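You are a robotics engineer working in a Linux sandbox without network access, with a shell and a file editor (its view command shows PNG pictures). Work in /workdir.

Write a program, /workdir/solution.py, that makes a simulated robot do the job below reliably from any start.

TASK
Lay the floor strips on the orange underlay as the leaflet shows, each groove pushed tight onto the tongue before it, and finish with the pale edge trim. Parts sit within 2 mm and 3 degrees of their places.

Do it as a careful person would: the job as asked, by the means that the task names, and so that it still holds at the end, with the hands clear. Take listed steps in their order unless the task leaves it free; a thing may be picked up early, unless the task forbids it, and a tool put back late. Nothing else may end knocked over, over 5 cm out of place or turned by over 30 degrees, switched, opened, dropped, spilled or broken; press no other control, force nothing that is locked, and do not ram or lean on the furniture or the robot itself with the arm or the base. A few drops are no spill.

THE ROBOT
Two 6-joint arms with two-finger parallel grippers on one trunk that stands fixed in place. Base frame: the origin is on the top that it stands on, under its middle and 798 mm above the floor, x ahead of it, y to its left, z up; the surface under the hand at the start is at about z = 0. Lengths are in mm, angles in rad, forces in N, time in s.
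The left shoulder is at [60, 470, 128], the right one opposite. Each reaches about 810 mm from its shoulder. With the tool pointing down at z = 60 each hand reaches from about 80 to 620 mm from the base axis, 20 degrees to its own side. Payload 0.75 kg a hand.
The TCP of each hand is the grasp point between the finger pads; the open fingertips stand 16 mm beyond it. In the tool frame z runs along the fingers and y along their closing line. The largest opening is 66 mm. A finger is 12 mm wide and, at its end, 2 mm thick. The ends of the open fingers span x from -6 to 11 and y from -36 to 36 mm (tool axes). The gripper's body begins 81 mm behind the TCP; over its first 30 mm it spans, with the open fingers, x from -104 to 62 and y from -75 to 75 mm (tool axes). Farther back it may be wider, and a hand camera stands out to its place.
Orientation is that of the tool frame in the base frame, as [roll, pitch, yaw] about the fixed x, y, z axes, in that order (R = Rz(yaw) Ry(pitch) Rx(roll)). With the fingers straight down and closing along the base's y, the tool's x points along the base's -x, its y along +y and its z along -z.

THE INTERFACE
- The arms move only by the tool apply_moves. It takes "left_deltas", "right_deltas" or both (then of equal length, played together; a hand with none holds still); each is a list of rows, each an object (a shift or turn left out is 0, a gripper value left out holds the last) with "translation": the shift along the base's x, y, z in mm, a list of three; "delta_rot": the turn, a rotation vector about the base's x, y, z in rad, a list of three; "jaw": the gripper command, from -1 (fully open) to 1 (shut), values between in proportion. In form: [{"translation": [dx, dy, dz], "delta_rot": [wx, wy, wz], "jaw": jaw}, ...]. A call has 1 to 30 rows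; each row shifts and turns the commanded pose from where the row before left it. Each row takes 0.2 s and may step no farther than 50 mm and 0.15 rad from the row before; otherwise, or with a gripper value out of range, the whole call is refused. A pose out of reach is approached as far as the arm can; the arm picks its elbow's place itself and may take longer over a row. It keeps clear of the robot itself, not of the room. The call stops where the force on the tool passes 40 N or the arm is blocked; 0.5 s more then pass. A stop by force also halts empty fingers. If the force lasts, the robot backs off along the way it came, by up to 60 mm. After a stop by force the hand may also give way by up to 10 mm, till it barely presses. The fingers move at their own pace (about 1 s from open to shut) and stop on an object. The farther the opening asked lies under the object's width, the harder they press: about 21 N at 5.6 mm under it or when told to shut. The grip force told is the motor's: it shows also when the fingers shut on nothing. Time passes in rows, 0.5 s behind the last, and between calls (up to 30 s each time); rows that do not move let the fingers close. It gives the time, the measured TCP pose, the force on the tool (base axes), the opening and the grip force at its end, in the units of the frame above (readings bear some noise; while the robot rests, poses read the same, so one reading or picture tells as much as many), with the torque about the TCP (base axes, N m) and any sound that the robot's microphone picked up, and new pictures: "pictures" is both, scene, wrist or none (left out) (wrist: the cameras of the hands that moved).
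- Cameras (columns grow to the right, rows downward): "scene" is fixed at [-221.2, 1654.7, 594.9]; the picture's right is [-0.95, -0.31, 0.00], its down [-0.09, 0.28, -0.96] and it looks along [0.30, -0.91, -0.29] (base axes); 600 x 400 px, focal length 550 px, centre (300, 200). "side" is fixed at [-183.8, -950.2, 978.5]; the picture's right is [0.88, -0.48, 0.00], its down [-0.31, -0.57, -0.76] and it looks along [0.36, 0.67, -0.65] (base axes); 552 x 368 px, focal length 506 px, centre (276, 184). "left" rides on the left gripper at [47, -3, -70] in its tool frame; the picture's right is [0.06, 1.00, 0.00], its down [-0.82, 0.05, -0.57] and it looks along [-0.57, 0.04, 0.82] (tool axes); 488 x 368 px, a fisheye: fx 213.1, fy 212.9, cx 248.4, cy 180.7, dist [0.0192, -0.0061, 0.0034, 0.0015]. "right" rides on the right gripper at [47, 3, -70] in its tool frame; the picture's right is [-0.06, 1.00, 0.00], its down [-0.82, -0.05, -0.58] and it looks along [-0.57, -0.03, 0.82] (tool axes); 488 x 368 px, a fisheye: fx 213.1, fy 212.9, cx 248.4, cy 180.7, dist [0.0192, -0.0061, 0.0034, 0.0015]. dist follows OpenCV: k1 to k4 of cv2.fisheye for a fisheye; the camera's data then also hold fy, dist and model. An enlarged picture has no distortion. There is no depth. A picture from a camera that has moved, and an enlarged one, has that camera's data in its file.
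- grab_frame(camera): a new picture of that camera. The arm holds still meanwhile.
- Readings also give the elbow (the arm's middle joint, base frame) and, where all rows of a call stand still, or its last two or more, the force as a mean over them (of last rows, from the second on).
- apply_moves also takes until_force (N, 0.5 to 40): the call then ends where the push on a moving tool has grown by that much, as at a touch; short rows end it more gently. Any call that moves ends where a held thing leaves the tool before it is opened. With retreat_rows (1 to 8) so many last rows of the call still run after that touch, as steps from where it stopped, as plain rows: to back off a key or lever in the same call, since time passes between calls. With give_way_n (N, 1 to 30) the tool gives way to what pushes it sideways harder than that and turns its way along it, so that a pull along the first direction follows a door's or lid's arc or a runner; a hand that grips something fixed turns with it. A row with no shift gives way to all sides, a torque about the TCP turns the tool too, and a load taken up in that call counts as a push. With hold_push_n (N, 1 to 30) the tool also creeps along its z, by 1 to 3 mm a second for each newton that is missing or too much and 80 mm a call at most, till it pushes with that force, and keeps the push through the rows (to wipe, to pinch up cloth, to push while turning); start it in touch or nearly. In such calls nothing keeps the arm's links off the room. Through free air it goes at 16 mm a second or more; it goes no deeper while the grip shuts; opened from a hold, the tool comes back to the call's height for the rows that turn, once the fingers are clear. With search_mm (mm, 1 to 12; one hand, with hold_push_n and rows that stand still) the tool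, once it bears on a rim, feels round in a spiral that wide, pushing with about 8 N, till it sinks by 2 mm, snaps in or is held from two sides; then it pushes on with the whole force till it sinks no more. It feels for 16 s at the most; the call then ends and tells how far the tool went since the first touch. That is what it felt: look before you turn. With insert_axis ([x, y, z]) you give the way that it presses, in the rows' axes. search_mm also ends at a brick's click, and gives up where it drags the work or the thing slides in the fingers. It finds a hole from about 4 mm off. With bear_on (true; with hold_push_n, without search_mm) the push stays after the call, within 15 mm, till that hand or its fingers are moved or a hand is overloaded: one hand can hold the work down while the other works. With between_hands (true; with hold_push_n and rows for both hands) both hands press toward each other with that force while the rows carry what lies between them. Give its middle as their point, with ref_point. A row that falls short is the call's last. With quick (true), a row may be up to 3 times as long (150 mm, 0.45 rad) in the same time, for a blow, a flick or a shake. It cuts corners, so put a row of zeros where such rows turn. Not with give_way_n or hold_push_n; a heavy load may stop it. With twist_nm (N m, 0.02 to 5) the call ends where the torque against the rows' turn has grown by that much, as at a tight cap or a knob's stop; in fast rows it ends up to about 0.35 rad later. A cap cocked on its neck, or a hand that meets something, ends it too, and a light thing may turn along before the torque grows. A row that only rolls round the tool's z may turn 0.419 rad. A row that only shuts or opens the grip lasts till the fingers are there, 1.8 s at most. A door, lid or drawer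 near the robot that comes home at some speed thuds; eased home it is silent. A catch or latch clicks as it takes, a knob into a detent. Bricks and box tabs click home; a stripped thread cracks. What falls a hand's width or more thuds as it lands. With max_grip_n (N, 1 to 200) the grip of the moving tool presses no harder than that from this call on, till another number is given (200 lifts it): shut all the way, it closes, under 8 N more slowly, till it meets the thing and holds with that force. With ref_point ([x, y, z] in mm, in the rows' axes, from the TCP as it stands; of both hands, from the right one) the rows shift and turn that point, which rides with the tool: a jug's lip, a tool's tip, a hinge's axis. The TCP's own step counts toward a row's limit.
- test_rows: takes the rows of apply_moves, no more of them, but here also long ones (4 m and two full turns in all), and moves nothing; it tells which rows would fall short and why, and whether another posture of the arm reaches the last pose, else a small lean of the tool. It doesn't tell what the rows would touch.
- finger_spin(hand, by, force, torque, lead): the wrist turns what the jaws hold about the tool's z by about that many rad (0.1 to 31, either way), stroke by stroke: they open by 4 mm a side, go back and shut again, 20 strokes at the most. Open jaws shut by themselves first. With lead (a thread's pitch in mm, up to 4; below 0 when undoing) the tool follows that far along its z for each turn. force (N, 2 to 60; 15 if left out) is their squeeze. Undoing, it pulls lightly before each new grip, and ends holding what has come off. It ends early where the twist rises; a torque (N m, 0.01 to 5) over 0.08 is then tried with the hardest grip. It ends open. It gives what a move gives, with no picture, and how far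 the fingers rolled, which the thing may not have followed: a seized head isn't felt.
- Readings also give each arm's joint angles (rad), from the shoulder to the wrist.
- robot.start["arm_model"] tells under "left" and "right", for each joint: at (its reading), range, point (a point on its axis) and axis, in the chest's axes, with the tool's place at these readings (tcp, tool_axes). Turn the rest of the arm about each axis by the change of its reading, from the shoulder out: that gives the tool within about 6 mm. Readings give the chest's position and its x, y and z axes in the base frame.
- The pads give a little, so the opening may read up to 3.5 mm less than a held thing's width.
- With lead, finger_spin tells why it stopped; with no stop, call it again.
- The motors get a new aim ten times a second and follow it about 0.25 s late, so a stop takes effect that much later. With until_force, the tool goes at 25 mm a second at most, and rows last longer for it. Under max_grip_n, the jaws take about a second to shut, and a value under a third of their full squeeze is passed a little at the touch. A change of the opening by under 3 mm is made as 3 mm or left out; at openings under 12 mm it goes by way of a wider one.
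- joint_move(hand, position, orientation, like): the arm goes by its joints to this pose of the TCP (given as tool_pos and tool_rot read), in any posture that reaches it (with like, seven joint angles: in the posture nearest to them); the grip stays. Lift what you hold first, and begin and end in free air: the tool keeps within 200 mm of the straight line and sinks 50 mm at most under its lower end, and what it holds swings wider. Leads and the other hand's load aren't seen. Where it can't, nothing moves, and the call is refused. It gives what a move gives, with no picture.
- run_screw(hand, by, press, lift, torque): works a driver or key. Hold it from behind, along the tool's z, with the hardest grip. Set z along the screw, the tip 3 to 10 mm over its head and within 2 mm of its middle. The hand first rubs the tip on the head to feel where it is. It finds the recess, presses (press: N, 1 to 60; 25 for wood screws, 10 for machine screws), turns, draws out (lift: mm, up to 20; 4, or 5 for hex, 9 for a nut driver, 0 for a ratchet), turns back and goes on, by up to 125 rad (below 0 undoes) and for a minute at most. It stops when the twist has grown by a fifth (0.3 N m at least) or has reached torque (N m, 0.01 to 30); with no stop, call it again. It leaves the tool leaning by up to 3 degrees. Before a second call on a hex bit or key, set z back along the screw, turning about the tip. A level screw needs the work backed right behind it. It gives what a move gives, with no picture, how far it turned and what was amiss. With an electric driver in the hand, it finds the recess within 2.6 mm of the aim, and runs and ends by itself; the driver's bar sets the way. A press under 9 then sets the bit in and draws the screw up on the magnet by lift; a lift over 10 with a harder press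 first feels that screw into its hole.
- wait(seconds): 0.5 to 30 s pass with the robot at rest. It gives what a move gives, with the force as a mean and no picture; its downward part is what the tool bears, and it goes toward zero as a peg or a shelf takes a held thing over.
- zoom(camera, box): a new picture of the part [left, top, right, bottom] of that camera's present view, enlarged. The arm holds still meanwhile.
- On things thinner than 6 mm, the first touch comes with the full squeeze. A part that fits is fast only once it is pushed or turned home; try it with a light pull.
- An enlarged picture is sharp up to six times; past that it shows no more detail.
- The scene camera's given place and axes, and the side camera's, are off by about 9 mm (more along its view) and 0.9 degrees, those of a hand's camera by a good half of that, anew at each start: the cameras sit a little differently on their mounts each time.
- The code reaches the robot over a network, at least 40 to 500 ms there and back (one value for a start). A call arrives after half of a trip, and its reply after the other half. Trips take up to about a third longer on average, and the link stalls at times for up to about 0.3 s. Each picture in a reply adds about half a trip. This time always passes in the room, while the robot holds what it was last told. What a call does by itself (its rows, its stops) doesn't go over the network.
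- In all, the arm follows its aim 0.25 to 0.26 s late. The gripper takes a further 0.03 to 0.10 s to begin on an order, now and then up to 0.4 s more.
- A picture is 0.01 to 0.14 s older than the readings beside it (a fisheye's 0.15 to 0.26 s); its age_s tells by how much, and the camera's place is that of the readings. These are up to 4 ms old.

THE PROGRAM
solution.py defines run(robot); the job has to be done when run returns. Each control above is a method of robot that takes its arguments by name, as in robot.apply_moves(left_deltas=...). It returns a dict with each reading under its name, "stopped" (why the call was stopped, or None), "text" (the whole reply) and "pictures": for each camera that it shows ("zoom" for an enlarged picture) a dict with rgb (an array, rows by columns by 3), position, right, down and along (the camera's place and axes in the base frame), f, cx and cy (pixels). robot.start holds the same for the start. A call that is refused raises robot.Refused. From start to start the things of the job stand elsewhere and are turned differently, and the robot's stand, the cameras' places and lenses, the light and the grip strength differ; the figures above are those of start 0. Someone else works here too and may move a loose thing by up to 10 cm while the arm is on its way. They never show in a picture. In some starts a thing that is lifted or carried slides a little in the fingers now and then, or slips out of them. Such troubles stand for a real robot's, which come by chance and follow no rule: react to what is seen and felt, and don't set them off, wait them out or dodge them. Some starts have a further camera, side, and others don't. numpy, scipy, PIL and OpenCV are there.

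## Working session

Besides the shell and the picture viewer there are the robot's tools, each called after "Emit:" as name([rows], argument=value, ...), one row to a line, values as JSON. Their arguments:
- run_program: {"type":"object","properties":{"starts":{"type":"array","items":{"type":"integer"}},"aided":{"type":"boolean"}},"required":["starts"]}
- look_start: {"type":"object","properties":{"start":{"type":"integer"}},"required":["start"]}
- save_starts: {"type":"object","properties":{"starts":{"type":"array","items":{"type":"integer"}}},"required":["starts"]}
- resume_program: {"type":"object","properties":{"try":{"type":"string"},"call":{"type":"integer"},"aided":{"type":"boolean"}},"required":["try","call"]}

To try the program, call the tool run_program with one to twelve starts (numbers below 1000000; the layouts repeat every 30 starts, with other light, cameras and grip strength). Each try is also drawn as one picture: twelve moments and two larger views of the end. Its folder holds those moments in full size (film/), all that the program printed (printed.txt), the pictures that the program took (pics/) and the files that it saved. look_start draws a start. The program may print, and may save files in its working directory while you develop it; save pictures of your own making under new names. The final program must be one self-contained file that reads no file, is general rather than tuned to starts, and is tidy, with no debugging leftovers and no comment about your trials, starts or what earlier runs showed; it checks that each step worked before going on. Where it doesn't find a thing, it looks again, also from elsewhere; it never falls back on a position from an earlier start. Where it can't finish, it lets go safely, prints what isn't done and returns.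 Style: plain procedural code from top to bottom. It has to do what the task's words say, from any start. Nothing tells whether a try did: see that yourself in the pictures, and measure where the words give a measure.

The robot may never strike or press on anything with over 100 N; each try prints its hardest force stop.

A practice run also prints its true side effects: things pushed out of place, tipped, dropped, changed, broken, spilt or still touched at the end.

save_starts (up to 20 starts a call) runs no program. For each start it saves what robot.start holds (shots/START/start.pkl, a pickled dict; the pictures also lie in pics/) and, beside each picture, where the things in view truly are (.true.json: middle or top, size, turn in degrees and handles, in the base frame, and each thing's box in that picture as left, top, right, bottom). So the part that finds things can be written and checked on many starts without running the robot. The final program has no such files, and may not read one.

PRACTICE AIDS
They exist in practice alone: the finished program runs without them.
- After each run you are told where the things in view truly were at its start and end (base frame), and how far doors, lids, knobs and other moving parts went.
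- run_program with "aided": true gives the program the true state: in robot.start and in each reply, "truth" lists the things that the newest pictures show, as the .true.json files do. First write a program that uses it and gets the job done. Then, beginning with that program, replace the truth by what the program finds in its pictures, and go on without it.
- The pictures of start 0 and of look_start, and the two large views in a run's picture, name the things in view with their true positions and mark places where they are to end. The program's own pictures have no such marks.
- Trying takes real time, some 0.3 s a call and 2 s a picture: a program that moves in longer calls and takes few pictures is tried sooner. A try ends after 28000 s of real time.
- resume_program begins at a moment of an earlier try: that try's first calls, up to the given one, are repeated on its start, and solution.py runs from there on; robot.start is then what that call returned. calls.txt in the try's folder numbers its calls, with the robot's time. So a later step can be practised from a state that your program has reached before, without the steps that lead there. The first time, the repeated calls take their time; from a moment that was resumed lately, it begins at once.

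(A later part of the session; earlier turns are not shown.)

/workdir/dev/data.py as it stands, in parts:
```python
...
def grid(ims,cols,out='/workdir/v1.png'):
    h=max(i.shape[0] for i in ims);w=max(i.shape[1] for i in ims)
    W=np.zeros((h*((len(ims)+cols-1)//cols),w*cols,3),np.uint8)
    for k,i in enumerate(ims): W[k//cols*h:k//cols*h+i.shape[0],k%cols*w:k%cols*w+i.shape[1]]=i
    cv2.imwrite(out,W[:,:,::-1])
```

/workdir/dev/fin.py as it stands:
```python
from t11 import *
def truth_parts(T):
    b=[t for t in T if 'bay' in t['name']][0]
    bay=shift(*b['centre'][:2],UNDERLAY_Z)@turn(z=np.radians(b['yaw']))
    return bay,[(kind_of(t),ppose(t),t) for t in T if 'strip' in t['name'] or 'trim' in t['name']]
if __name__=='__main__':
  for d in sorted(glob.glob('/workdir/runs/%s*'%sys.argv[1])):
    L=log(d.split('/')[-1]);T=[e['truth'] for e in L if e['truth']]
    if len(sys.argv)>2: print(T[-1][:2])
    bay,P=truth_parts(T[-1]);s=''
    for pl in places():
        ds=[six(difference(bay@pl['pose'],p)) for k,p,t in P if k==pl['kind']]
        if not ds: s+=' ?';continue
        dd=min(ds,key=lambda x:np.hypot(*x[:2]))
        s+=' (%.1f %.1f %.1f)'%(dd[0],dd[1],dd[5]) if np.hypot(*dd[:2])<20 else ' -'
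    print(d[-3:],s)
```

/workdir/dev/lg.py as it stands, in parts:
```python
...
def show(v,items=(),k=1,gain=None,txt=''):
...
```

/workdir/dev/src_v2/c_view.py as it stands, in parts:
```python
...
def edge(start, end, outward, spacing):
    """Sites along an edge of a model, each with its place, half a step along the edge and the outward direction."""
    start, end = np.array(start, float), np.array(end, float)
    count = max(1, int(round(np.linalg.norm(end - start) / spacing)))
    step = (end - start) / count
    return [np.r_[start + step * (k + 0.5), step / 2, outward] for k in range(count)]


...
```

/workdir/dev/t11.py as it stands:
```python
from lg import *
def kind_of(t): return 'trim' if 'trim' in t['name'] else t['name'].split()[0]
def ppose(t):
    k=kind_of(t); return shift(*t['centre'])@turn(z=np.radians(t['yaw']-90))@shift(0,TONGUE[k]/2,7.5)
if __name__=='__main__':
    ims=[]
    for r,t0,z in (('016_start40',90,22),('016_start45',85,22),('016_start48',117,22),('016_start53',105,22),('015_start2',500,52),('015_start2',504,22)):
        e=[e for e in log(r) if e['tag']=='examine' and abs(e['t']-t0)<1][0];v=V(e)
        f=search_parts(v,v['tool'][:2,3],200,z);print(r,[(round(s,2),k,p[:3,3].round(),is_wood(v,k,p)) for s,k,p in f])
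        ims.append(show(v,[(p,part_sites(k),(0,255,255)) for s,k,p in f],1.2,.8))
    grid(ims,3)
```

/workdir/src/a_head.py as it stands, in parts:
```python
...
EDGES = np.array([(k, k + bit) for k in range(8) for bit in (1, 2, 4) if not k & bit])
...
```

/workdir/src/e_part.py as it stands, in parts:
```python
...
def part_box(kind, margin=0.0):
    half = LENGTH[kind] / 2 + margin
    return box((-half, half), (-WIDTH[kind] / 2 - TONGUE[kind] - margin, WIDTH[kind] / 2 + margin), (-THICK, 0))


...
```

```bash
cd /workdir && for s in 163 160; do echo == $s; grep -E "EVENT|FOUND|LOST|tumbled |turn_over|  drag|plan_drag|STOP|SOUND|^t[0-9]+ lay|pick .*None|Trace|tighten|survey" runs/022_start$s/out.txt | grep -v trace_tumbled | cut -c1-190 | head -90; done
```

```text
== 163
t75 survey left -> None #51 v14 cpu3
t86 survey right -> None #58 v17 cpu5
t104 EVENT drop long [1. 0.] [ 145.6 -133.2]
t126    tumbled 0.59(261,-239,49 t15) 0.56(172,-112,20 t13) 0.55(263,-285,38 t2) 0.48(192,-203,36 t34)
t134    FOUND [ 189.7 -202.9   37.3] tilt 31  awk 0 | true [189.0, -206.0, 31.0] y8 tilt 31
t185 lay {long [-70.0 69.5 15.0 y0]} -> True #127 v30 cpu7
t203 EVENT drop long [0.9 0. ] [159.5  35.2]
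t225    tumbled 0.67(462,-240,30 t15) 0.64(320,-242,27 t14) 0.63(381,-157,51 t4) 0.44(460,-286,24 t7)
t233    FOUND [ 381.1 -158.    52.4] tilt 3  awk 0 | true [380.0, -164.0, 51.0] y-3 tilt 3
t276 lay {long [70.0 69.5 15.0 y0]} -> True #193 v43 cpu7
t291 EVENT drop short [0 0] [-46.2   0.5]
t315    tumbled 0.77(347,23,41 t5) 0.29(324,175,32 t28) 0.19(272,-54,39 t1) 0.18(361,81,55 t21)
t329    FOUND [347.9  24.2  40.5] tilt 1  awk 0 | true [350.0, 18.0, 40.0] y-7 tilt 0
t375 lay {short [-105.0 24.5 15.0 y0]} -> True #265 v56 cpu7
t389 EVENT drop long [1.2 0. ] [ 146.3 -129.8]
t412    tumbled 0.77(140,-168,24 t10) 0.76(288,-241,36 t15) 0.59(266,-290,17 t3) 0.50(263,-191,32 t11)
t422    FOUND [ 139.9 -167.1   11.7] tilt 1 flipped awk 4 | true [136.0, -168.0, 8.0] y-86 tilt 180
t462   turn_over right {long [139.7 -167.0 19.2 y-86] s1.00} [32.7 -2.5 -0.2 y180] -> (left [2.7 -2.5 2.0 y-0]) #317 v67 cpu0
t533 lay {long [0.0 24.5 15.0 y0]} -> True #368 v74 cpu9
t588 lay {short [105.0 24.5 15.0 y0]} -> True #411 v80 cpu1
t607 EVENT drop long [0 0] [ 94.6 -22.8]
t626    tumbled 0.78(318,-122,53 t11) 0.56(289,-234,27 t7) 0.32(274,-142,52 t20) 0.23(427,-203,38 t5)
t631    FOUND [ 317.8 -123.2   46.6] tilt 4  awk 2 | true [321.0, -126.0, 44.0] y-265 tilt 4
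t642  pick right {long [317.6 -122.6 54.0 y96] s1.00} [2.4 -2.5 2.4 y-0] -> None #446 v90 cpu0
t660  pick right {long [317.4 -122.6 54.0 y96] s1.00} [2.4 -2.5 2.4 y-0] -> None #456 v93 cpu0
t668   plan_drag {long [317.4 -122.9 54.2 y96] s1.00} -> (right [317.4 -122.9 70.2 y-84] [-23.2  19.    0. ]) #460 v95 cpu0
t680  drag {long [317.4 -122.9 54.2 y96] s1.00} -> None #470 v95 cpu0
t692    tumbled 0.74(306,-108,48 t7) 0.48(289,-241,20 t2) 0.45(174,-126,22 t5) 0.39(257,-75,58 t15)
t698    FOUND [ 304.3 -108.5   45.8] tilt 2  awk 0 | true [308.0, -111.0, 44.0] y-268 tilt 4
t751 lay {long [-70.0 -20.5 15.0 y0]} -> True #522 v105 cpu15
t765 EVENT drop long [0 0] [ -25.  -148.3]
t785    tumbled 0.67(192,-6,33 t16) 0.40(168,109,19 t13) 0.37(166,-159,42 t15) 0.36(239,-92,42 t13)
t798    FOUND [191.5  -6.4  33.4] tilt 20  awk 0 | true [195.0, -12.0, 31.0] y22 tilt 19
t860 lay {long [70.0 -20.5 15.0 y0]} -> True #601 v119 cpu7
t879 EVENT drop short [0 0] [-165.5   47.4]
t903    tumbled 0.78(400,257,23 t2) 0.61(390,149,42 t19) 0.44(330,164,38 t57) 0.42(532,171,24 t8)
t909    FOUND [389.7 148.5  43. ] tilt 19  awk 0 | true [394.0, 145.0, 43.0] y-265 tilt 20
t956 lay {short [-105.0 -65.5 15.0 y0]} -> True #673 v132 cpu6
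t974 EVENT drop long [0 0] [-60.  -65.5]
t997    tumbled 0.55(287,34,58 t8) 0.48(171,-21,16 t3) 0.48(171,116,22 t3) 0.42(359,175,22 t10)
t1011    FOUND [286.7  33.7  53.6] tilt 8  awk 0 | true [290.0, 32.0, 55.0] y-200 tilt 0
t1110 lay {long [0.0 -65.5 15.0 y0]} -> True #790 v150 cpu10
t1125 EVENT drop short [0.  0.8] [-171.2   -6.1]
t1147    tumbled 0.85(319,209,25 t11) 0.35(449,173,22 t11) 0.34(503,111,27 t20) 0.34(323,158,34 t78)
t1153    FOUND [319.6 207.5  26.5] tilt 12  awk 0 | true [320.0, 206.0, 25.0] y-119 tilt 13
t1206 lay {short [105.0 -65.5 15.0 y0]} -> True #863 v163 cpu6
t1234  survey right -> None #871 v167 cpu20
t1264  survey left -> None #880 v171 cpu19
t1298 EVENT drop trim [0 0] [-57.8 -63.4]
t1317    tumbled 0.90(288,24,58 t1) 0.67(179,102,18 t3) 0.46(210,34,40 t14) 0.46(258,8,65 t18)
t1334    FOUND [288.4  23.2  62.2] tilt 0  awk 0 | true [290.0, 19.0, 55.0] y-90 tilt 0
t1383 lay {trim [0.0 -102.0 15.0 y0]} -> True #960 v191 cpu47
t1417 tighten -> () #984 v201 cpu0
== 160
t91 survey left -> None #53 v14 cpu4
t105 survey right -> None #60 v17 cpu6
t132 EVENT drop long [1.2 0. ] [ 116.8 -138.4]
t154    tumbled 0.65(384,-196,41 t28) 0.64(455,-294,21 t4) 0.41(454,-368,34 t36) 0.30(327,-122,39 t7)
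t162    FOUND [ 383.6 -195.5   37.7] tilt 23  awk 0 | true [387.0, -195.0, 41.0] y38 tilt 24
t279 lay {long [-70.0 69.5 15.0 y0]} -> True #175 v35 cpu9
t304 EVENT drop long [0 0] [ -18.8 -117. ]
t329    tumbled 0.89(275,-172,41 t4) 0.49(171,-250,19 t1) 0.41(217,-258,24 t11) 0.27(289,-126,46 t21)
t337    FOUND [ 274.  -173.4   39.3] tilt 2  awk 0 | true [274.0, -173.0, 40.0] y-24 tilt 0
t394 lay {long [70.0 69.5 15.0 y0]} -> True #242 v48 cpu7
t502 EVENT drop short [0. 1.] [  55.1 -135.3]
t529    tumbled 1.13(351,-265,17 t0) 0.29(268,-152,38 t6) 0.28(414,-362,40 t14) 0.23(412,-156,57 t79)
t537    FOUND [ 350.5 -266.5   16.5] tilt 0 flipped awk 0 | true [352.0, -265.0, 17.0] y-50 tilt 180
t588   turn_over right {short [350.6 -266.5 24.0 y-50] s1.00} [-11.2 -2.5 -0.3 y180] -> (left [-21.8 -2.5 2.0 y-0]) #352 v64 cpu0
t666 lay {short [-105.0 24.5 15.0 y0]} -> True #401 v71 cpu10
t730 lay {long [0.0 24.5 15.0 y0]} -> True #443 v77 cpu2
t752 EVENT drop short [0. 1.] [ -8.3 144.9]
t780    tumbled 0.40(340,86,39 t67) 0.37(264,122,57 t14) 0.33(297,227,29 t19) 0.31(285,164,23 t20)
t797    tumbled 0.33(297,226,31 t22) 0.31(339,85,41 t64) 0.22(262,133,26 t14) 0.22(309,340,91 t73)
t830    FOUND [341.4  75.6  42.2] tilt 1  awk 10 | true [340.0, 88.0, 32.0] y-186 tilt 67
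t836  pick left {short [341.6 75.7 49.7 y173] s1.00} [-4.7 -2.5 2.5 y180] -> None #490 v94 cpu0
t840   plan_drag {short [341.6 75.5 43.0 y174] s1.00} -> (left [342.0 79.4 59.5 y-96] [ 3.3 29.8  0. ]) #494 v96 cpu0
t857  drag {short [341.6 75.5 43.0 y174] s1.00} -> None #500 v96 cpu0
t871    tumbled 0.40(342,100,33 t84) 0.37(452,85,24 t19) 0.35(297,224,36 t22) 0.33(267,163,25 t17)
t888    tumbled 0.37(341,99,32 t87) 0.30(298,226,31 t25) 0.23(449,86,24 t19) 0.22(267,164,24 t15)
t905    LOST [344.8 105.2  35.5] tilt 0  awk 7 | true [341.0, 101.0, 34.0] y-6 tilt 96
t999 lay {short [105.0 24.5 15.0 y0]} -> True #581 v114 cpu51
t1020 EVENT drop long [0 0] [ 93.6 -33.7]
t1042    tumbled 0.71(398,-102,51 t10) 0.25(351,-113,56 t19) 0.19(447,-92,54 t20) 0.16(280,-146,38 t2)
t1048    FOUND [ 396.1 -104.2   50.5] tilt 10  awk 0 | true [399.0, -100.0, 50.0] y-263 tilt 8
t1097 lay {long [-70.0 -20.5 15.0 y0]} -> True #643 v127 cpu7
t1118 EVENT drop long [1.1 0. ] [-128.8   -5.8]
t1146    tumbled 0.58(104,-46,16 t6) 0.23(61,-27,27 t15) 0.18(261,-232,26 t9) 0.16(249,-117,54 t10)
t1156    FOUND [102.4 -46.2  13.3] tilt 6  awk 999 | true [102.0, -48.0, 8.0] y65 tilt 0
t1156   plan_drag {long [101.7 -45.9 20.7 y64] s1.00} -> (right [108.6 -49.2 36.7 y-26] [-9.9 28.3  0. ]) #673 v138 cpu0
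t1176  drag {long [101.7 -45.9 20.7 y64] s1.00} -> None #686 v138 cpu0
t1195    tumbled 0.72(92,-20,13 t0) 0.29(49,-5,18 t9) 0.22(-5,20,28 t45)
t1201    FOUND [ 92.6 -21.5   8.9] tilt 3  awk 32 | true [94.0, -22.0, 8.0] y64 tilt 0
t1201   plan_drag {long [93.1 -21.6 16.4 y64] s1.00} -> (right [100.0 -25.0 32.4 y-26] [13.2 26.9  0. ]) #698 v143 cpu0
t1219  drag {long [93.1 -21.6 16.4 y64] s1.00} -> None #709 v143 cpu0
t1224    STOP None ["right hand out of reach, approached as far as the arm can: row 12 (row 12: the arm would meet the robot's body; short by 3.0 mm and 0.07 rad)"] [172.6 -28.9 139.7 y-106]
t1239    tumbled 0.65(102,5,14 t2) 0.27(5,19,37 t47) 0.17(68,42,21 t6) 0.15(41,-119,38 t26)
t1245    FOUND [101.    3.6   9.8] tilt 2  awk 23 | true [103.0, 4.0, 8.0] y64 tilt 0
t1245   plan_drag {long [101.3 3.7 17.3 y64] s1.00} -> None #722 v148 cpu0
t1245  drag {long [101.3 3.7 17.3 y64] s1.00} -> None #722 v148 cpu0
t1262    tumbled 0.59(102,4,14 t1) 0.27(60,22,20 t11) 0.25(-1,18,22 t3)
t1268    FOUND [101.2   4.   10.9] tilt 3  awk 24 | true [103.0, 4.0, 8.0] y64 tilt 0
t1268   plan_drag {long [101.1 4.4 18.4 y65] s1.00} -> (right [108.0 1.1 34.3 y-25] [12.7 27.2  0. ]) #733 v153 cpu0
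t1290  drag {long [101.1 4.4 18.4 y65] s1.00} -> None #745 v153 cpu0
t1294    STOP None ["right hand out of reach, approached as far as the arm can: row 10 (row 10: the arm would meet the robot's body; short by 6.0 mm and 0.122 rad)"] [170.8 4.0 130.2 y-89] o
t1311    tumbled 0.69(110,29,15 t2) 0.21(65,41,19 t15) 0.19(-3,19,25 t7)
t1318    FOUND [109.5  27.2  11. ] tilt 1  awk 22 | true [111.0, 27.0, 8.0] y64 tilt 0
t1318   plan_drag {long [109.4 27.4 18.5 y64] s1.00} -> (left [116.3 24.1 34.4 y-26] [-9.9 28.3  0. ]) #760 v159 cpu0
t1321    STOP None ["left hand out of reach, approached as far as the arm can: row 6 (row 6: the arm would meet the robot's body; short by 4.0 mm and 0.07 rad)"] [155.1 24.0 94.8 y-156] op 0
t1321  drag {long [109.4 27.4 18.5 y64] s1.00} -> None #761 v159 cpu0
t1331    tumbled 0.78(110,27,14 t0) 0.24(265,128,61 t6) 0.24(71,55,19 t5) 0.21(-8,17,41 t47)
t1337    FOUND [109.1  27.7  10.1] tilt 3  awk 24 | true [111.0, 27.0, 8.0] y64 tilt 0
t1337   plan_drag {long [109.0 28.1 17.6 y65] s1.00} -> (right [116.0 24.9 33.5 y-25] [12.7 27.2  0. ]) #771 v164 cpu0
t1359  drag {long [109.0 28.1 17.6 y65] s1.00} -> None #783 v164 cpu0
t1363    STOP None ["right hand out of reach, approached as far as the arm can: row 9 (row 9: the arm would meet the robot's body; short by 6.0 mm and 0.105 rad)"] [168.0 29.8 129.4 y-83] op
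t1380    tumbled 0.69(116,46,13 t1) 0.27(73,62,18 t11) 0.18(-22,-43,53 t11)
t1386    FOUND [115.   45.   10.3] tilt 1  awk 22 | true [117.0, 46.0, 8.0] y65 tilt 0
t1386   plan_drag {long [115.2 45.1 17.8 y65] s1.00} -> (right [122.1 41.8 33.8 y-25] [12.9 27.1  0. ]) #798 v170 cpu0
t1409  drag {long [115.2 45.1 17.8 y65] s1.00} -> None #811 v170 cpu0
t1414    STOP None ["right hand out of reach, approached as far as the arm can: row 8 (row 8: the arm would meet the robot's body; short by 9.0 mm and 0.07 rad)"] [166.0 46.1 130.7 y-78] op 
t1431    tumbled 0.80(125,68,13 t0) 0.30(81,82,19 t12) 0.24(265,117,58 t8) 0.23(17,119,47 t48)
t1438    FOUND [123.5  67.9   9.5] tilt 3  awk 21 | true [126.0, 68.0, 8.0] y65 tilt 0
t1438   plan_drag {long [123.4 68.3 17.0 y65] s1.00} -> (left [130.3 65.1 32.9 y-25] [12.6 27.2  0. ]) #826 v176 cpu0
t1442    STOP None ["left hand out of reach, approached as far as the arm can: row 10 (row 10: the arm would meet the robot's body; short by 5.0 mm and 0.105 rad)"] [179.9 63.0 95.0 y177] op
t1442  drag {long [123.4 68.3 17.0 y65] s1.00} -> None #827 v176 cpu0
t1454    tumbled 0.70(125,67,14 t1) 0.22(269,120,55 t17) 0.22(82,85,16 t6) 0.21(260,161,34 t15)
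t1460    FOUND [124.2  67.8  10.5] tilt 1  awk 22 | true [126.0, 68.0, 8.0] y65 tilt 0
t1460   plan_drag {long [124.2 68.0 18.0 y65] s1.00} -> (left [131.1 64.7 34.0 y-25] [12.8 27.1  0. ]) #839 v182 cpu0
t1482  drag {long [124.2 68.0 18.0 y65] s1.00} -> None #850 v182 cpu0
t1500    tumbled 0.72(125,69,14 t2) 0.31(237,94,46 t83) 0.27(80,83,16 t6) 0.20(70,-3,29 t11)
t1506    FOUND [124.8  68.   12.7] tilt 5  awk 24 | true [126.0, 68.0, 8.0] y65 tilt 0
t1506   plan_drag {long [124.2 68.4 20.2 y65] s1.00} -> (left [131.1 65.1 36.1 y-25] [12.9 27.1  0. ]) #862 v188 cpu0
t1510    STOP None ["left hand out of reach, approached as far as the arm can: row 9 (row 9: the arm would meet the robot's body; short by 3.0 mm and 0.052 rad)"] [173.2 65.0 94.2 y-178] op 
t1510  drag {long [124.2 68.4 20.2 y65] s1.00} -> None #863 v188 cpu0
t1522    tumbled 0.64(125,70,16 t2) 0.24(218,172,19 t10) 0.22(246,89,38 t82) 0.20(-10,-17,21 t9)
t1529    FOUND [123.   68.7   7.7] tilt 1  awk 21 | true [126.0, 68.0, 8.0] y65 tilt 0
t1539    STOP stopped in row 5 (left hand): the force on the tool passed its limit at 43 N (the readings are from after the stop); the commanded pose is now the measured one [] [143.8 88.3 5
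t1539  pick left {long [123.2 68.7 15.2 y65] s1.00} [34.7 -2.5 2.5 y180] -> None #881 v195 cpu0
t1684 lay {long [70.0 -20.5 15.0 y0]} -> True #981 v208 cpu55
t1706 EVENT drop short [0 0] [-109.1  132. ]
t1708    STOP stopped in row 5 (left hand): the held thing left the tool; the commanded pose is now the measured one [] [413.5 384.7 98.4 y-57] op 0.0
t1728    tumbled 0.41(229,161,23 t15) 0.36(172,177,20 t10) 0.34(115,39,19 t1) 0.29(342,120,53 t13)
t1744    tumbled 0.26(230,163,16 t5) 0.24(115,39,18 t2) 0.21(142,98,23 t13) 0.20(172,177,17 t9)
t1765    LOST [217.8 103.   32.5] tilt 0  awk 4 | true [204.0, -5.0, 40.0] y-9 tilt 0
t1793    tumbled 0.51(632,-126,57 t11) 0.47(623,-255,65 t65) 0.39(602,-259,33 t72) 0.29(627,-210,63 t54)
```

```bash
cd /workdir && grep -E "\. bay" runs/022_start160/out.txt | awk '{print $1,$4,$5,$6,$7,$8}' | tr '\n' ';' | cut -c1-1500; echo; awk '{t=substr($1,2)+0} t>=797&&t<=858' runs/022_start160/out.txt | cut -c1-170; cd dev; cat > b1.py <<'E'
from fin import *
L=log(sys.argv[1]);last=None
for i,e in enumerate(L):
    b=[t for t in e['truth'] or [] if 'bay' in t['name']]
    if b and (b[0]['centre'],b[0]['yaw'])!=last: last=(b[0]['centre'],b[0]['yaw']);print(i,e['t'],e['stack'],last)
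E
python3 -W ignore b1.py 022_start160
```

```text
t179 [ 0.2 0.2 -0. ];t193 [-0. 0.1 -0.1] True ;t208 [ 0.1 0.1 -0. ];t224 [-0.8 -0.1 0.1] True ;t248 [0.5 0.1 0.3] True ;t279 [ 0.4 -0.3 -0.2] True;t355 [-0.1 -0.4 0.4] True ;t394 [-0.8 -0.2 -0. ] True;t432 [ 0.4 -0. -0.1] True;t447 [-0.2 0.1 0.1] True ;t462 [-0.1 0.1 -0. ] True;t478 [ 1.3 -0.3 -0.1] True;t591 [-0.6 0.7 -0.3] True ;t629 [ 0.8 -0.3 -0.1] True;t666 [-0.4 0.8 0.2] True ;t693 [-0.8 -1.2 0.3] True ;t730 [-1. 1.7 -0. ] True;t934 [ 2.7 -0.7 -0.4] True;t965 [-1.2 0.7 -0.1] True ;t999 [-1.8 -1.1 0.9] True ;t1065 [ 0.6 0.4 -0.5] True;t1097 [ 1.5 -1. -0.1] True;t1571 [ 0. 0. -0.] False;t1614 [-5. 14.6 -3.5] True ;t1629 [ 0.3 -1.8 0.4] True;t1644 [-0.1 -0.3 0. ] True;t1684 [-0.6 0.8 -0.3] True ;t2516 [ 1.9 -1. -0.6] True;t2542 [0.9 1.3 0.2] True ;t2574 [-0.3 0.1 0. ] True;t2970 [ 0. -0. 0.] False;t2995 [ 0. -0. 0.] False;t3038 [ 0. -0. 0.] False;t3056 [ 0. -0. 0.] False;t3104 [ 0. -0. 0.] False;t3122 [ 0. -0. 0.] False;t3143 [ 0. -0. 0.] False;t3162 [-111.9 12.8 -4.5] True ;t3190 [118.9 -1.2 3.3] True ;t3208 [ 0. -0. 0.] False;t3226 [ 0. -0. 0.] False;t3242 [-10.9 3.3 -1. ] True;t3264 [0. 0. 0.] False ;t3297 [-1.3 1.9 -0.1] True ;

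t797    tumbled 0.33(297,226,31 t22) 0.31(339,85,41 t64) 0.22(262,133,26 t14) 0.22(309,340,91 t73)
t797   trace_tumbled {short [312.9 87.5 40.0 y175] s1.00} -> False #478 v88 cpu14
t830       . fit [-0.1 -0.1  0.2  0.1 -0.  -0.1] s0.58 m16.8 True
t830       . fit [ 0.2  0.2 -0.   0.2  0.2 -0.2] s0.55 m15.7 True
t830       . fit [-0.3  0.7 -4.5  0.3 -0.2  0.3] s0.33 m8.9 False
t830       . fit [ 0.2 -0.8 -4.  -0.  -0.2  0.6] s0.33 m6.8 False
t830   tongue_side { } {short [341.3 76.4 54.0 y173] s1.00} -> True #487 v93 cpu0
t830   is_upside_down { } {short [341.6 75.7 49.7 y173] s1.00} -> False #487 v93 cpu0
t830  examine {short [312.9 87.5 40.0 y175] s1.00} -> True #487 v93 cpu25
t830    FOUND [341.4  75.6  42.2] tilt 1  awk 10 | true [340.0, 88.0, 32.0] y-186 tilt 67
t830  plan {short [341.6 75.7 49.7 y173] s1.00} {short [105.0 24.5 15.0 y0]} -> (left [-4.7 -2.5 2.5 y180] [-80.0 -60.0 15.0 y-90]) #487 v93 cpu1
t835       . l f [347.3  78.   98. ] err [-0.6 -0.   1.4] [-0.   0.1  0.4] F [-6.3  6.7 -1.3] op 61.9
t836       . l f [347.3  78.   79. ] err [-0.  -0.5  2.7] [ 0.1 -0.   0.1] F [ 0.8 -0.9  1.5] op 61.9
t836       . fit [-0.3  2.1 -3.2  0.6  0.7 -0. ] s0.45 m11.9 False
t836  pick left {short [341.6 75.7 49.7 y173] s1.00} [-4.7 -2.5 2.5 y180] -> None #490 v94 cpu0
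t840       . fit [ 0.9 -0.1 -0.3  0.1 -0.2  0. ] s0.53 m16.4 True
t840       . fit [ 0.1  0.2  0.   0.1  0.1 -0.5] s0.53 m15.8 True
t840       . fit [ 0.7  0.6 -4.7 -0.5 -0.  -0.2] s0.35 m8.3 False
t840       . fit [-1.6 -0.8 -6.1  0.1  0.   0.3] s0.34 m4.6 False
t840   tongue_side { } {short [343.3 75.9 48.1 y174] s1.00} -> True #494 v96 cpu0
t840   is_upside_down { } {short [341.6 75.5 43.0 y174] s1.00} -> False #494 v96 cpu0
t840  examine {short [341.6 75.7 49.7 y173] s1.00} -> True #494 v96 cpu1
t840   plan_drag {short [341.6 75.5 43.0 y174] s1.00} -> (left [342.0 79.4 59.5 y-96] [ 3.3 29.8  0. ]) #494 v96 cpu0
t851       . l f [342.   79.4  98. ] err [-0.1  0.2  0.6] [ 0.2 -0.1  0.3] F [ 5.8 -5.2  0. ] op 0.0
t852       . l f [342.   79.4  81.5] err [-0.2 -0.1  1. ] [-0.  -0.   0.2] F [0.2 0.3 3.1] op 0.0
t854       . l T [342.   79.4  69.5] err [ 0.2 -0.5  5.9] [0.1 0.2 0.1] F [-1.6  4.6 17.5] op 0.0
t855       . l T [342.   79.4  67.5] err [ 0.3 -0.5  7.9] [0.2 0.3 0.1] F [-3.7  5.7 19.4] op 0.0
t857       . l T [345.3 109.2  67.5] err [-0.5 -1.3  6.1] [ 0.6  0.7 -0.2] F [ 3.7 -2.9  4.5] op 0.0
t857  drag {short [341.6 75.5 43.0 y174] s1.00} -> None #500 v96 cpu0
0 5.5 ['measure_bay', 'find_bay'] ([307.0, -58.0, 36.0], -6.0)
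29 193.0 ['lay', 'bring', 'hover'] ([307.0, -57.0, 36.0], -6.0)
183 1491.0 ['lay', 'examine', 'trace_tumbled'] ([305.0, -44.0, 36.0], -10.0)
196 1549.5 ['lay', 'examine'] ([305.0, -44.0, 36.0], -9.0)
358 2610.6 ['lay', 'examine', 'trace_tumbled'] ([304.0, -41.0, 36.0], -10.0)
364 2657.8 ['lay', 'examine', 'trace_tumbled'] ([303.0, -36.0, 36.0], -12.0)
```

```bash
cd /workdir && awk '{t=substr($1,2)+0} t>=1793' runs/022_start160/out.txt | grep -E "EVENT|FOUND|LOST|tumbled |turn_over|  drag|plan_drag|STOP|SOUND|^t[0-9]+ lay|pick .*None|Trace|tighten|survey|loose" | grep -v trace_tumbled | cut -c1-170 | head -70
```

```text
t1793    tumbled 0.51(632,-126,57 t11) 0.47(623,-255,65 t65) 0.39(602,-259,33 t72) 0.29(627,-210,63 t54)
t1810    tumbled 0.41(620,-256,68 t70) 0.36(603,-258,31 t68) 0.36(634,-125,54 t11) 0.34(625,-211,66 t57)
t1830    LOST [ 593.4 -263.9   15.6] tilt 0  awk 15 | true [412.0, -39.0, 40.0] y-9 tilt 0
t1862  survey right -> None #1052 v237 cpu23
t1862    loose l1.00(123,68,15) t0.83(358,125,40) s0.59(642,-126,63) s0.51(62,-35,52) l0.51(144,-431,19)
t1915    tumbled 0.58(700,-287,64 t55) 0.51(685,-293,22 t16) 0.48(689,-243,71 t49) 0.46(686,-157,59 t47)
t1915    FOUND [ 700.  -287.7   64.4] tilt 55  awk 21 | true [412.0, -39.0, 40.0] y-9 tilt 0
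t1915   plan_drag {short [693.8 -287.9 68.7 y-165] s1.00} -> None #1071 v247 cpu0
t1915  drag {short [693.8 -287.9 68.7 y-165] s1.00} -> None #1071 v247 cpu0
t1934    tumbled 0.53(682,-292,26 t13) 0.48(684,-157,59 t24) 0.37(692,-242,64 t54)
t1973    LOST [ 767.6 -257.7   29.3] tilt 0  awk 999 | true [412.0, -39.0, 40.0] y-9 tilt 0
t1985    tumbled 0.59(983,-395,24 t2) 0.54(806,-342,25 t31) 0.50(949,-345,31 t70) 0.44(945,-448,36 t12)
t1991    LOST [ 894.7 -258.4   42.8] tilt 0  awk 999 | true [412.0, -39.0, 40.0] y-9 tilt 0
t1991    LOST [ 987.7 -205.7   16.6] tilt 0  awk 999 | true [412.0, -39.0, 40.0] y-9 tilt 0
t2015    tumbled 0.48(114,36,19 t7) 0.33(-11,-83,28 t37) 0.31(5,79,51 t37) 0.31(-61,-75,32 t30)
t2026   plan_drag {short [111.3 38.1 21.9 y64] s1.00} -> (left [118.2 34.7 37.9 y-26] [-9.9 28.3  0. ]) #1121 v273 cpu0
t2050  drag {short [111.3 38.1 21.9 y64] s1.00} -> None #1134 v273 cpu0
t2070    tumbled 0.89(769,-252,43 t37) 0.78(833,-289,33 t88) 0.69(792,-297,51 t83) 0.69(862,-240,32 t12)
t2075    FOUND [ 767.7 -250.8   41.2] tilt 40  awk 999 | true [412.0, -39.0, 40.0] y-9 tilt 0
t2075   plan_drag {short [762.8 -250.6 46.9 y101] s1.00} -> None #1145 v278 cpu0
t2075  drag {short [762.8 -250.6 46.9 y101] s1.00} -> None #1145 v278 cpu0
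t2090    tumbled 0.45(756,-259,41 t8) 0.42(725,-145,65 t36) 0.42(788,-290,42 t88) 0.34(735,-277,38 t74)
t2104    tumbled 0.45(757,-269,66 t49) 0.43(745,-227,66 t55) 0.38(726,-148,62 t34) 0.37(743,-277,27 t27)
t2129    LOST [ 767.7 -250.8   41.2] tilt 40  awk 999 | true [412.0, -39.0, 40.0] y-9 tilt 0
t2161  survey left -> None #1173 v291 cpu18
t2161    loose s0.75(404,379,22) t0.74(351,137,58) s0.68(341,98,43) l0.65(136,73,37) t0.55(349,179,62) s0.53(612,61,50) s0.53(52,-54,60) s0.51(272,113,61) l0.51(144,-431,
t2191    tumbled 0.37(174,256,21 t6) 0.37(174,176,21 t1) 0.33(220,237,23 t9) 0.26(421,123,61 t10)
t2209    tumbled 0.23(173,175,17 t5) 0.17(175,283,17 t5) 0.12(161,219,14 t2) 0.10(344,123,63 t5)
t2226    LOST [272.8 114.   53.6] tilt 0  awk 5 | true [341.0, 101.0, 34.0] y-6 tilt 96
t2258    tumbled 0.31(430,121,62 t6) 0.26(341,96,38 t80) 0.22(295,124,60 t16) 0.22(363,108,81 t65)
t2275    tumbled 0.18(340,94,36 t86) 0.12(175,179,21 t8) 0.11(176,262,21 t10) 0.09(450,124,50 t18)
t2294   plan_drag {short [342.2 86.5 37.9 y173] s1.00} -> (left [342.8 90.5 54.4 y-97] [ 3.9 29.7  0. ]) #1222 v316 cpu0
t2311  drag {short [342.2 86.5 37.9 y173] s1.00} -> None #1227 v316 cpu0
t2325    tumbled 0.30(271,132,52 t9) 0.30(439,127,52 t8) 0.24(345,109,54 t24) 0.21(341,142,37 t43)
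t2342    tumbled 0.14(343,143,42 t34) 0.12(176,250,22 t8) 0.11(174,178,21 t8) 0.11(269,133,48 t5)
t2391    LOST [155.7  95.1  52.4] tilt 0  awk 0 | true [204.0, -5.0, 40.0] y-9 tilt 0
t2419    tumbled 0.29(262,137,26 t13) 0.28(107,44,23 t11) 0.25(2,85,31 t71) 0.17(7,28,35 t21)
t2436    tumbled 0.25(109,44,24 t15) 0.25(259,126,35 t55) 0.22(138,103,25 t16) 0.17(216,202,20 t12)
t2482    LOST [349.3 110.9   9.5] tilt 0  awk 20 | true [341.0, 108.0, 28.0] y-3 tilt 140
t2574 lay {short [-105.0 -65.5 15.0 y0]} -> True #1349 v355 cpu265
t2578   plan_drag {long [124.2 75.1 17.7 y64] s1.00} -> (left [131.1 71.8 33.7 y-26] [13.1 27.   0. ]) #1352 v357 cpu0
t2602  drag {long [124.2 75.1 17.7 y64] s1.00} -> None #1364 v357 cpu0
t2619    tumbled 0.83(127,83,14 t2) 0.28(85,99,20 t7) 0.22(77,3,20 t4) 0.20(252,125,62 t9)
t2627    FOUND [126.1  82.9   7.9] tilt 0  awk 20 | true [129.0, 83.0, 8.0] y65 tilt 0
t2627   plan_drag {long [126.1 83.0 15.4 y64] s1.00} -> (left [133.0 79.7 31.3 y-26] [13. 27.  0.]) #1376 v363 cpu0
t2649  drag {long [126.1 83.0 15.4 y64] s1.00} -> None #1387 v363 cpu0
t2667    tumbled 0.76(130,89,14 t1) 0.32(217,216,18 t9) 0.30(249,80,81 t67) 0.27(86,103,15 t6)
t2674    FOUND [128.9  88.4   8.3] tilt 1  awk 21 | true [131.0, 88.0, 8.0] y65 tilt 0
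t2674   plan_drag {long [129.0 88.6 15.8 y65] s1.00} -> (left [132.5 86.9 32.2 y155] [12.9 27.1  0. ]) #1399 v369 cpu0
t2692  drag {long [129.0 88.6 15.8 y65] s1.00} -> None #1410 v369 cpu0
t2705    tumbled 0.71(135,102,15 t3) 0.36(295,120,19 t6) 0.30(92,118,18 t7) 0.25(174,33,73 t2)
t2712    FOUND [135.  102.7  10. ] tilt 3  awk 11 | true [137.0, 103.0, 8.0] y65 tilt 0
t2712   plan_drag {long [134.7 103.0 17.5 y65] s1.00} -> (left [138.2 101.3 33.9 y155] [12.9 27.1  0. ]) #1422 v375 cpu0
t2731  drag {long [134.7 103.0 17.5 y65] s1.00} -> None #1434 v375 cpu0
t2744    tumbled 0.74(136,106,15 t4) 0.40(244,102,45 t83) 0.25(93,121,16 t2) 0.17(-11,122,33 t40)
t2752    FOUND [135.1 105.5   9.5] tilt 2  awk 2 | true [138.0, 106.0, 8.0] y65 tilt 0
t2752   plan_drag {long [134.9 105.7 17.0 y65] s1.00} -> (left [138.5 104.0 33.5 y155] [12.9 27.1  0. ]) #1446 v381 cpu0
t2771  drag {long [134.9 105.7 17.0 y65] s1.00} -> None #1458 v381 cpu0
t2783    tumbled 0.57(140,114,14 t7) 0.35(245,103,44 t84) 0.22(97,133,15 t1) 0.17(236,86,70 t22)
t2790    FOUND [138.2 114.8  10.2] tilt 2  awk 2 | true [140.0, 115.0, 8.0] y65 tilt 0
t2790   plan_drag {long [137.9 115.0 17.7 y64] s1.00} -> (left [141.4 113.3 34.2 y154] [12.9 27.1  0. ]) #1470 v387 cpu0
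t2810  drag {long [137.9 115.0 17.7 y64] s1.00} -> None #1482 v387 cpu0
t2822    tumbled 0.66(143,123,14 t2) 0.41(296,121,23 t19) 0.24(214,215,26 t11) 0.22(99,140,17 t2)
t2830    FOUND [141.7 121.6  10.2] tilt 3  awk 1 | true [144.0, 122.0, 8.0] y66 tilt 0
t2830   plan_drag {long [141.3 121.9 17.7 y65] s1.00} -> (left [144.9 120.2 34.2 y155] [12.6 27.2  0. ]) #1494 v393 cpu0
t2848  drag {long [141.3 121.9 17.7 y65] s1.00} -> None #1506 v393 cpu0
t2861    tumbled 0.66(143,127,13 t2) 0.36(240,104,36 t83) 0.23(99,140,15 t2) 0.22(248,130,69 t6)
t2868    FOUND [142.8 126.2  10.3] tilt 4  awk 1 | true [145.0, 127.0, 8.0] y67 tilt 0
t2868   plan_drag {long [142.3 126.5 17.8 y66] s1.00} -> (left [146.0 124.9 34.3 y156] [12.  27.5  0. ]) #1518 v399 cpu0
t2887  drag {long [142.3 126.5 17.8 y66] s1.00} -> None #1530 v399 cpu0
```

```bash
cd /workdir/dev && cat > d5.py <<'E'
from fin import *
L=log(sys.argv[1]);ims=[]
for a in sys.argv[2:]:
    i,j=map(int,a.split('-'));F=L[j]['fits']
    for e in L[i:j+1]:
        v=V(e);items=[(p['pose'],np.array([s for a,b in EDGES for s in edge(*(part_box(p['kind'])[[a,b]]),(0,0,0),7)]),(0,255,255)) for p in F[:1]]
        ims.append(show(v,items,1,.7,'%s'%e['tag'])[:280])
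grid(ims,4)
E
grep -n "trace_tumbled" ../runs/022_start160/out.txt | sed -n 4,5p | cut -c1-150; python3 -W ignore d5.py 022_start160 81-84 97-104
```

```text
578:t797   trace_tumbled {short [312.9 87.5 40.0 y175] s1.00} -> False #478 v88 cpu14
608:t888   trace_tumbled {short [344.9 105.3 43.0 y174] s1.00} -> False #517 v104 cpu12
```

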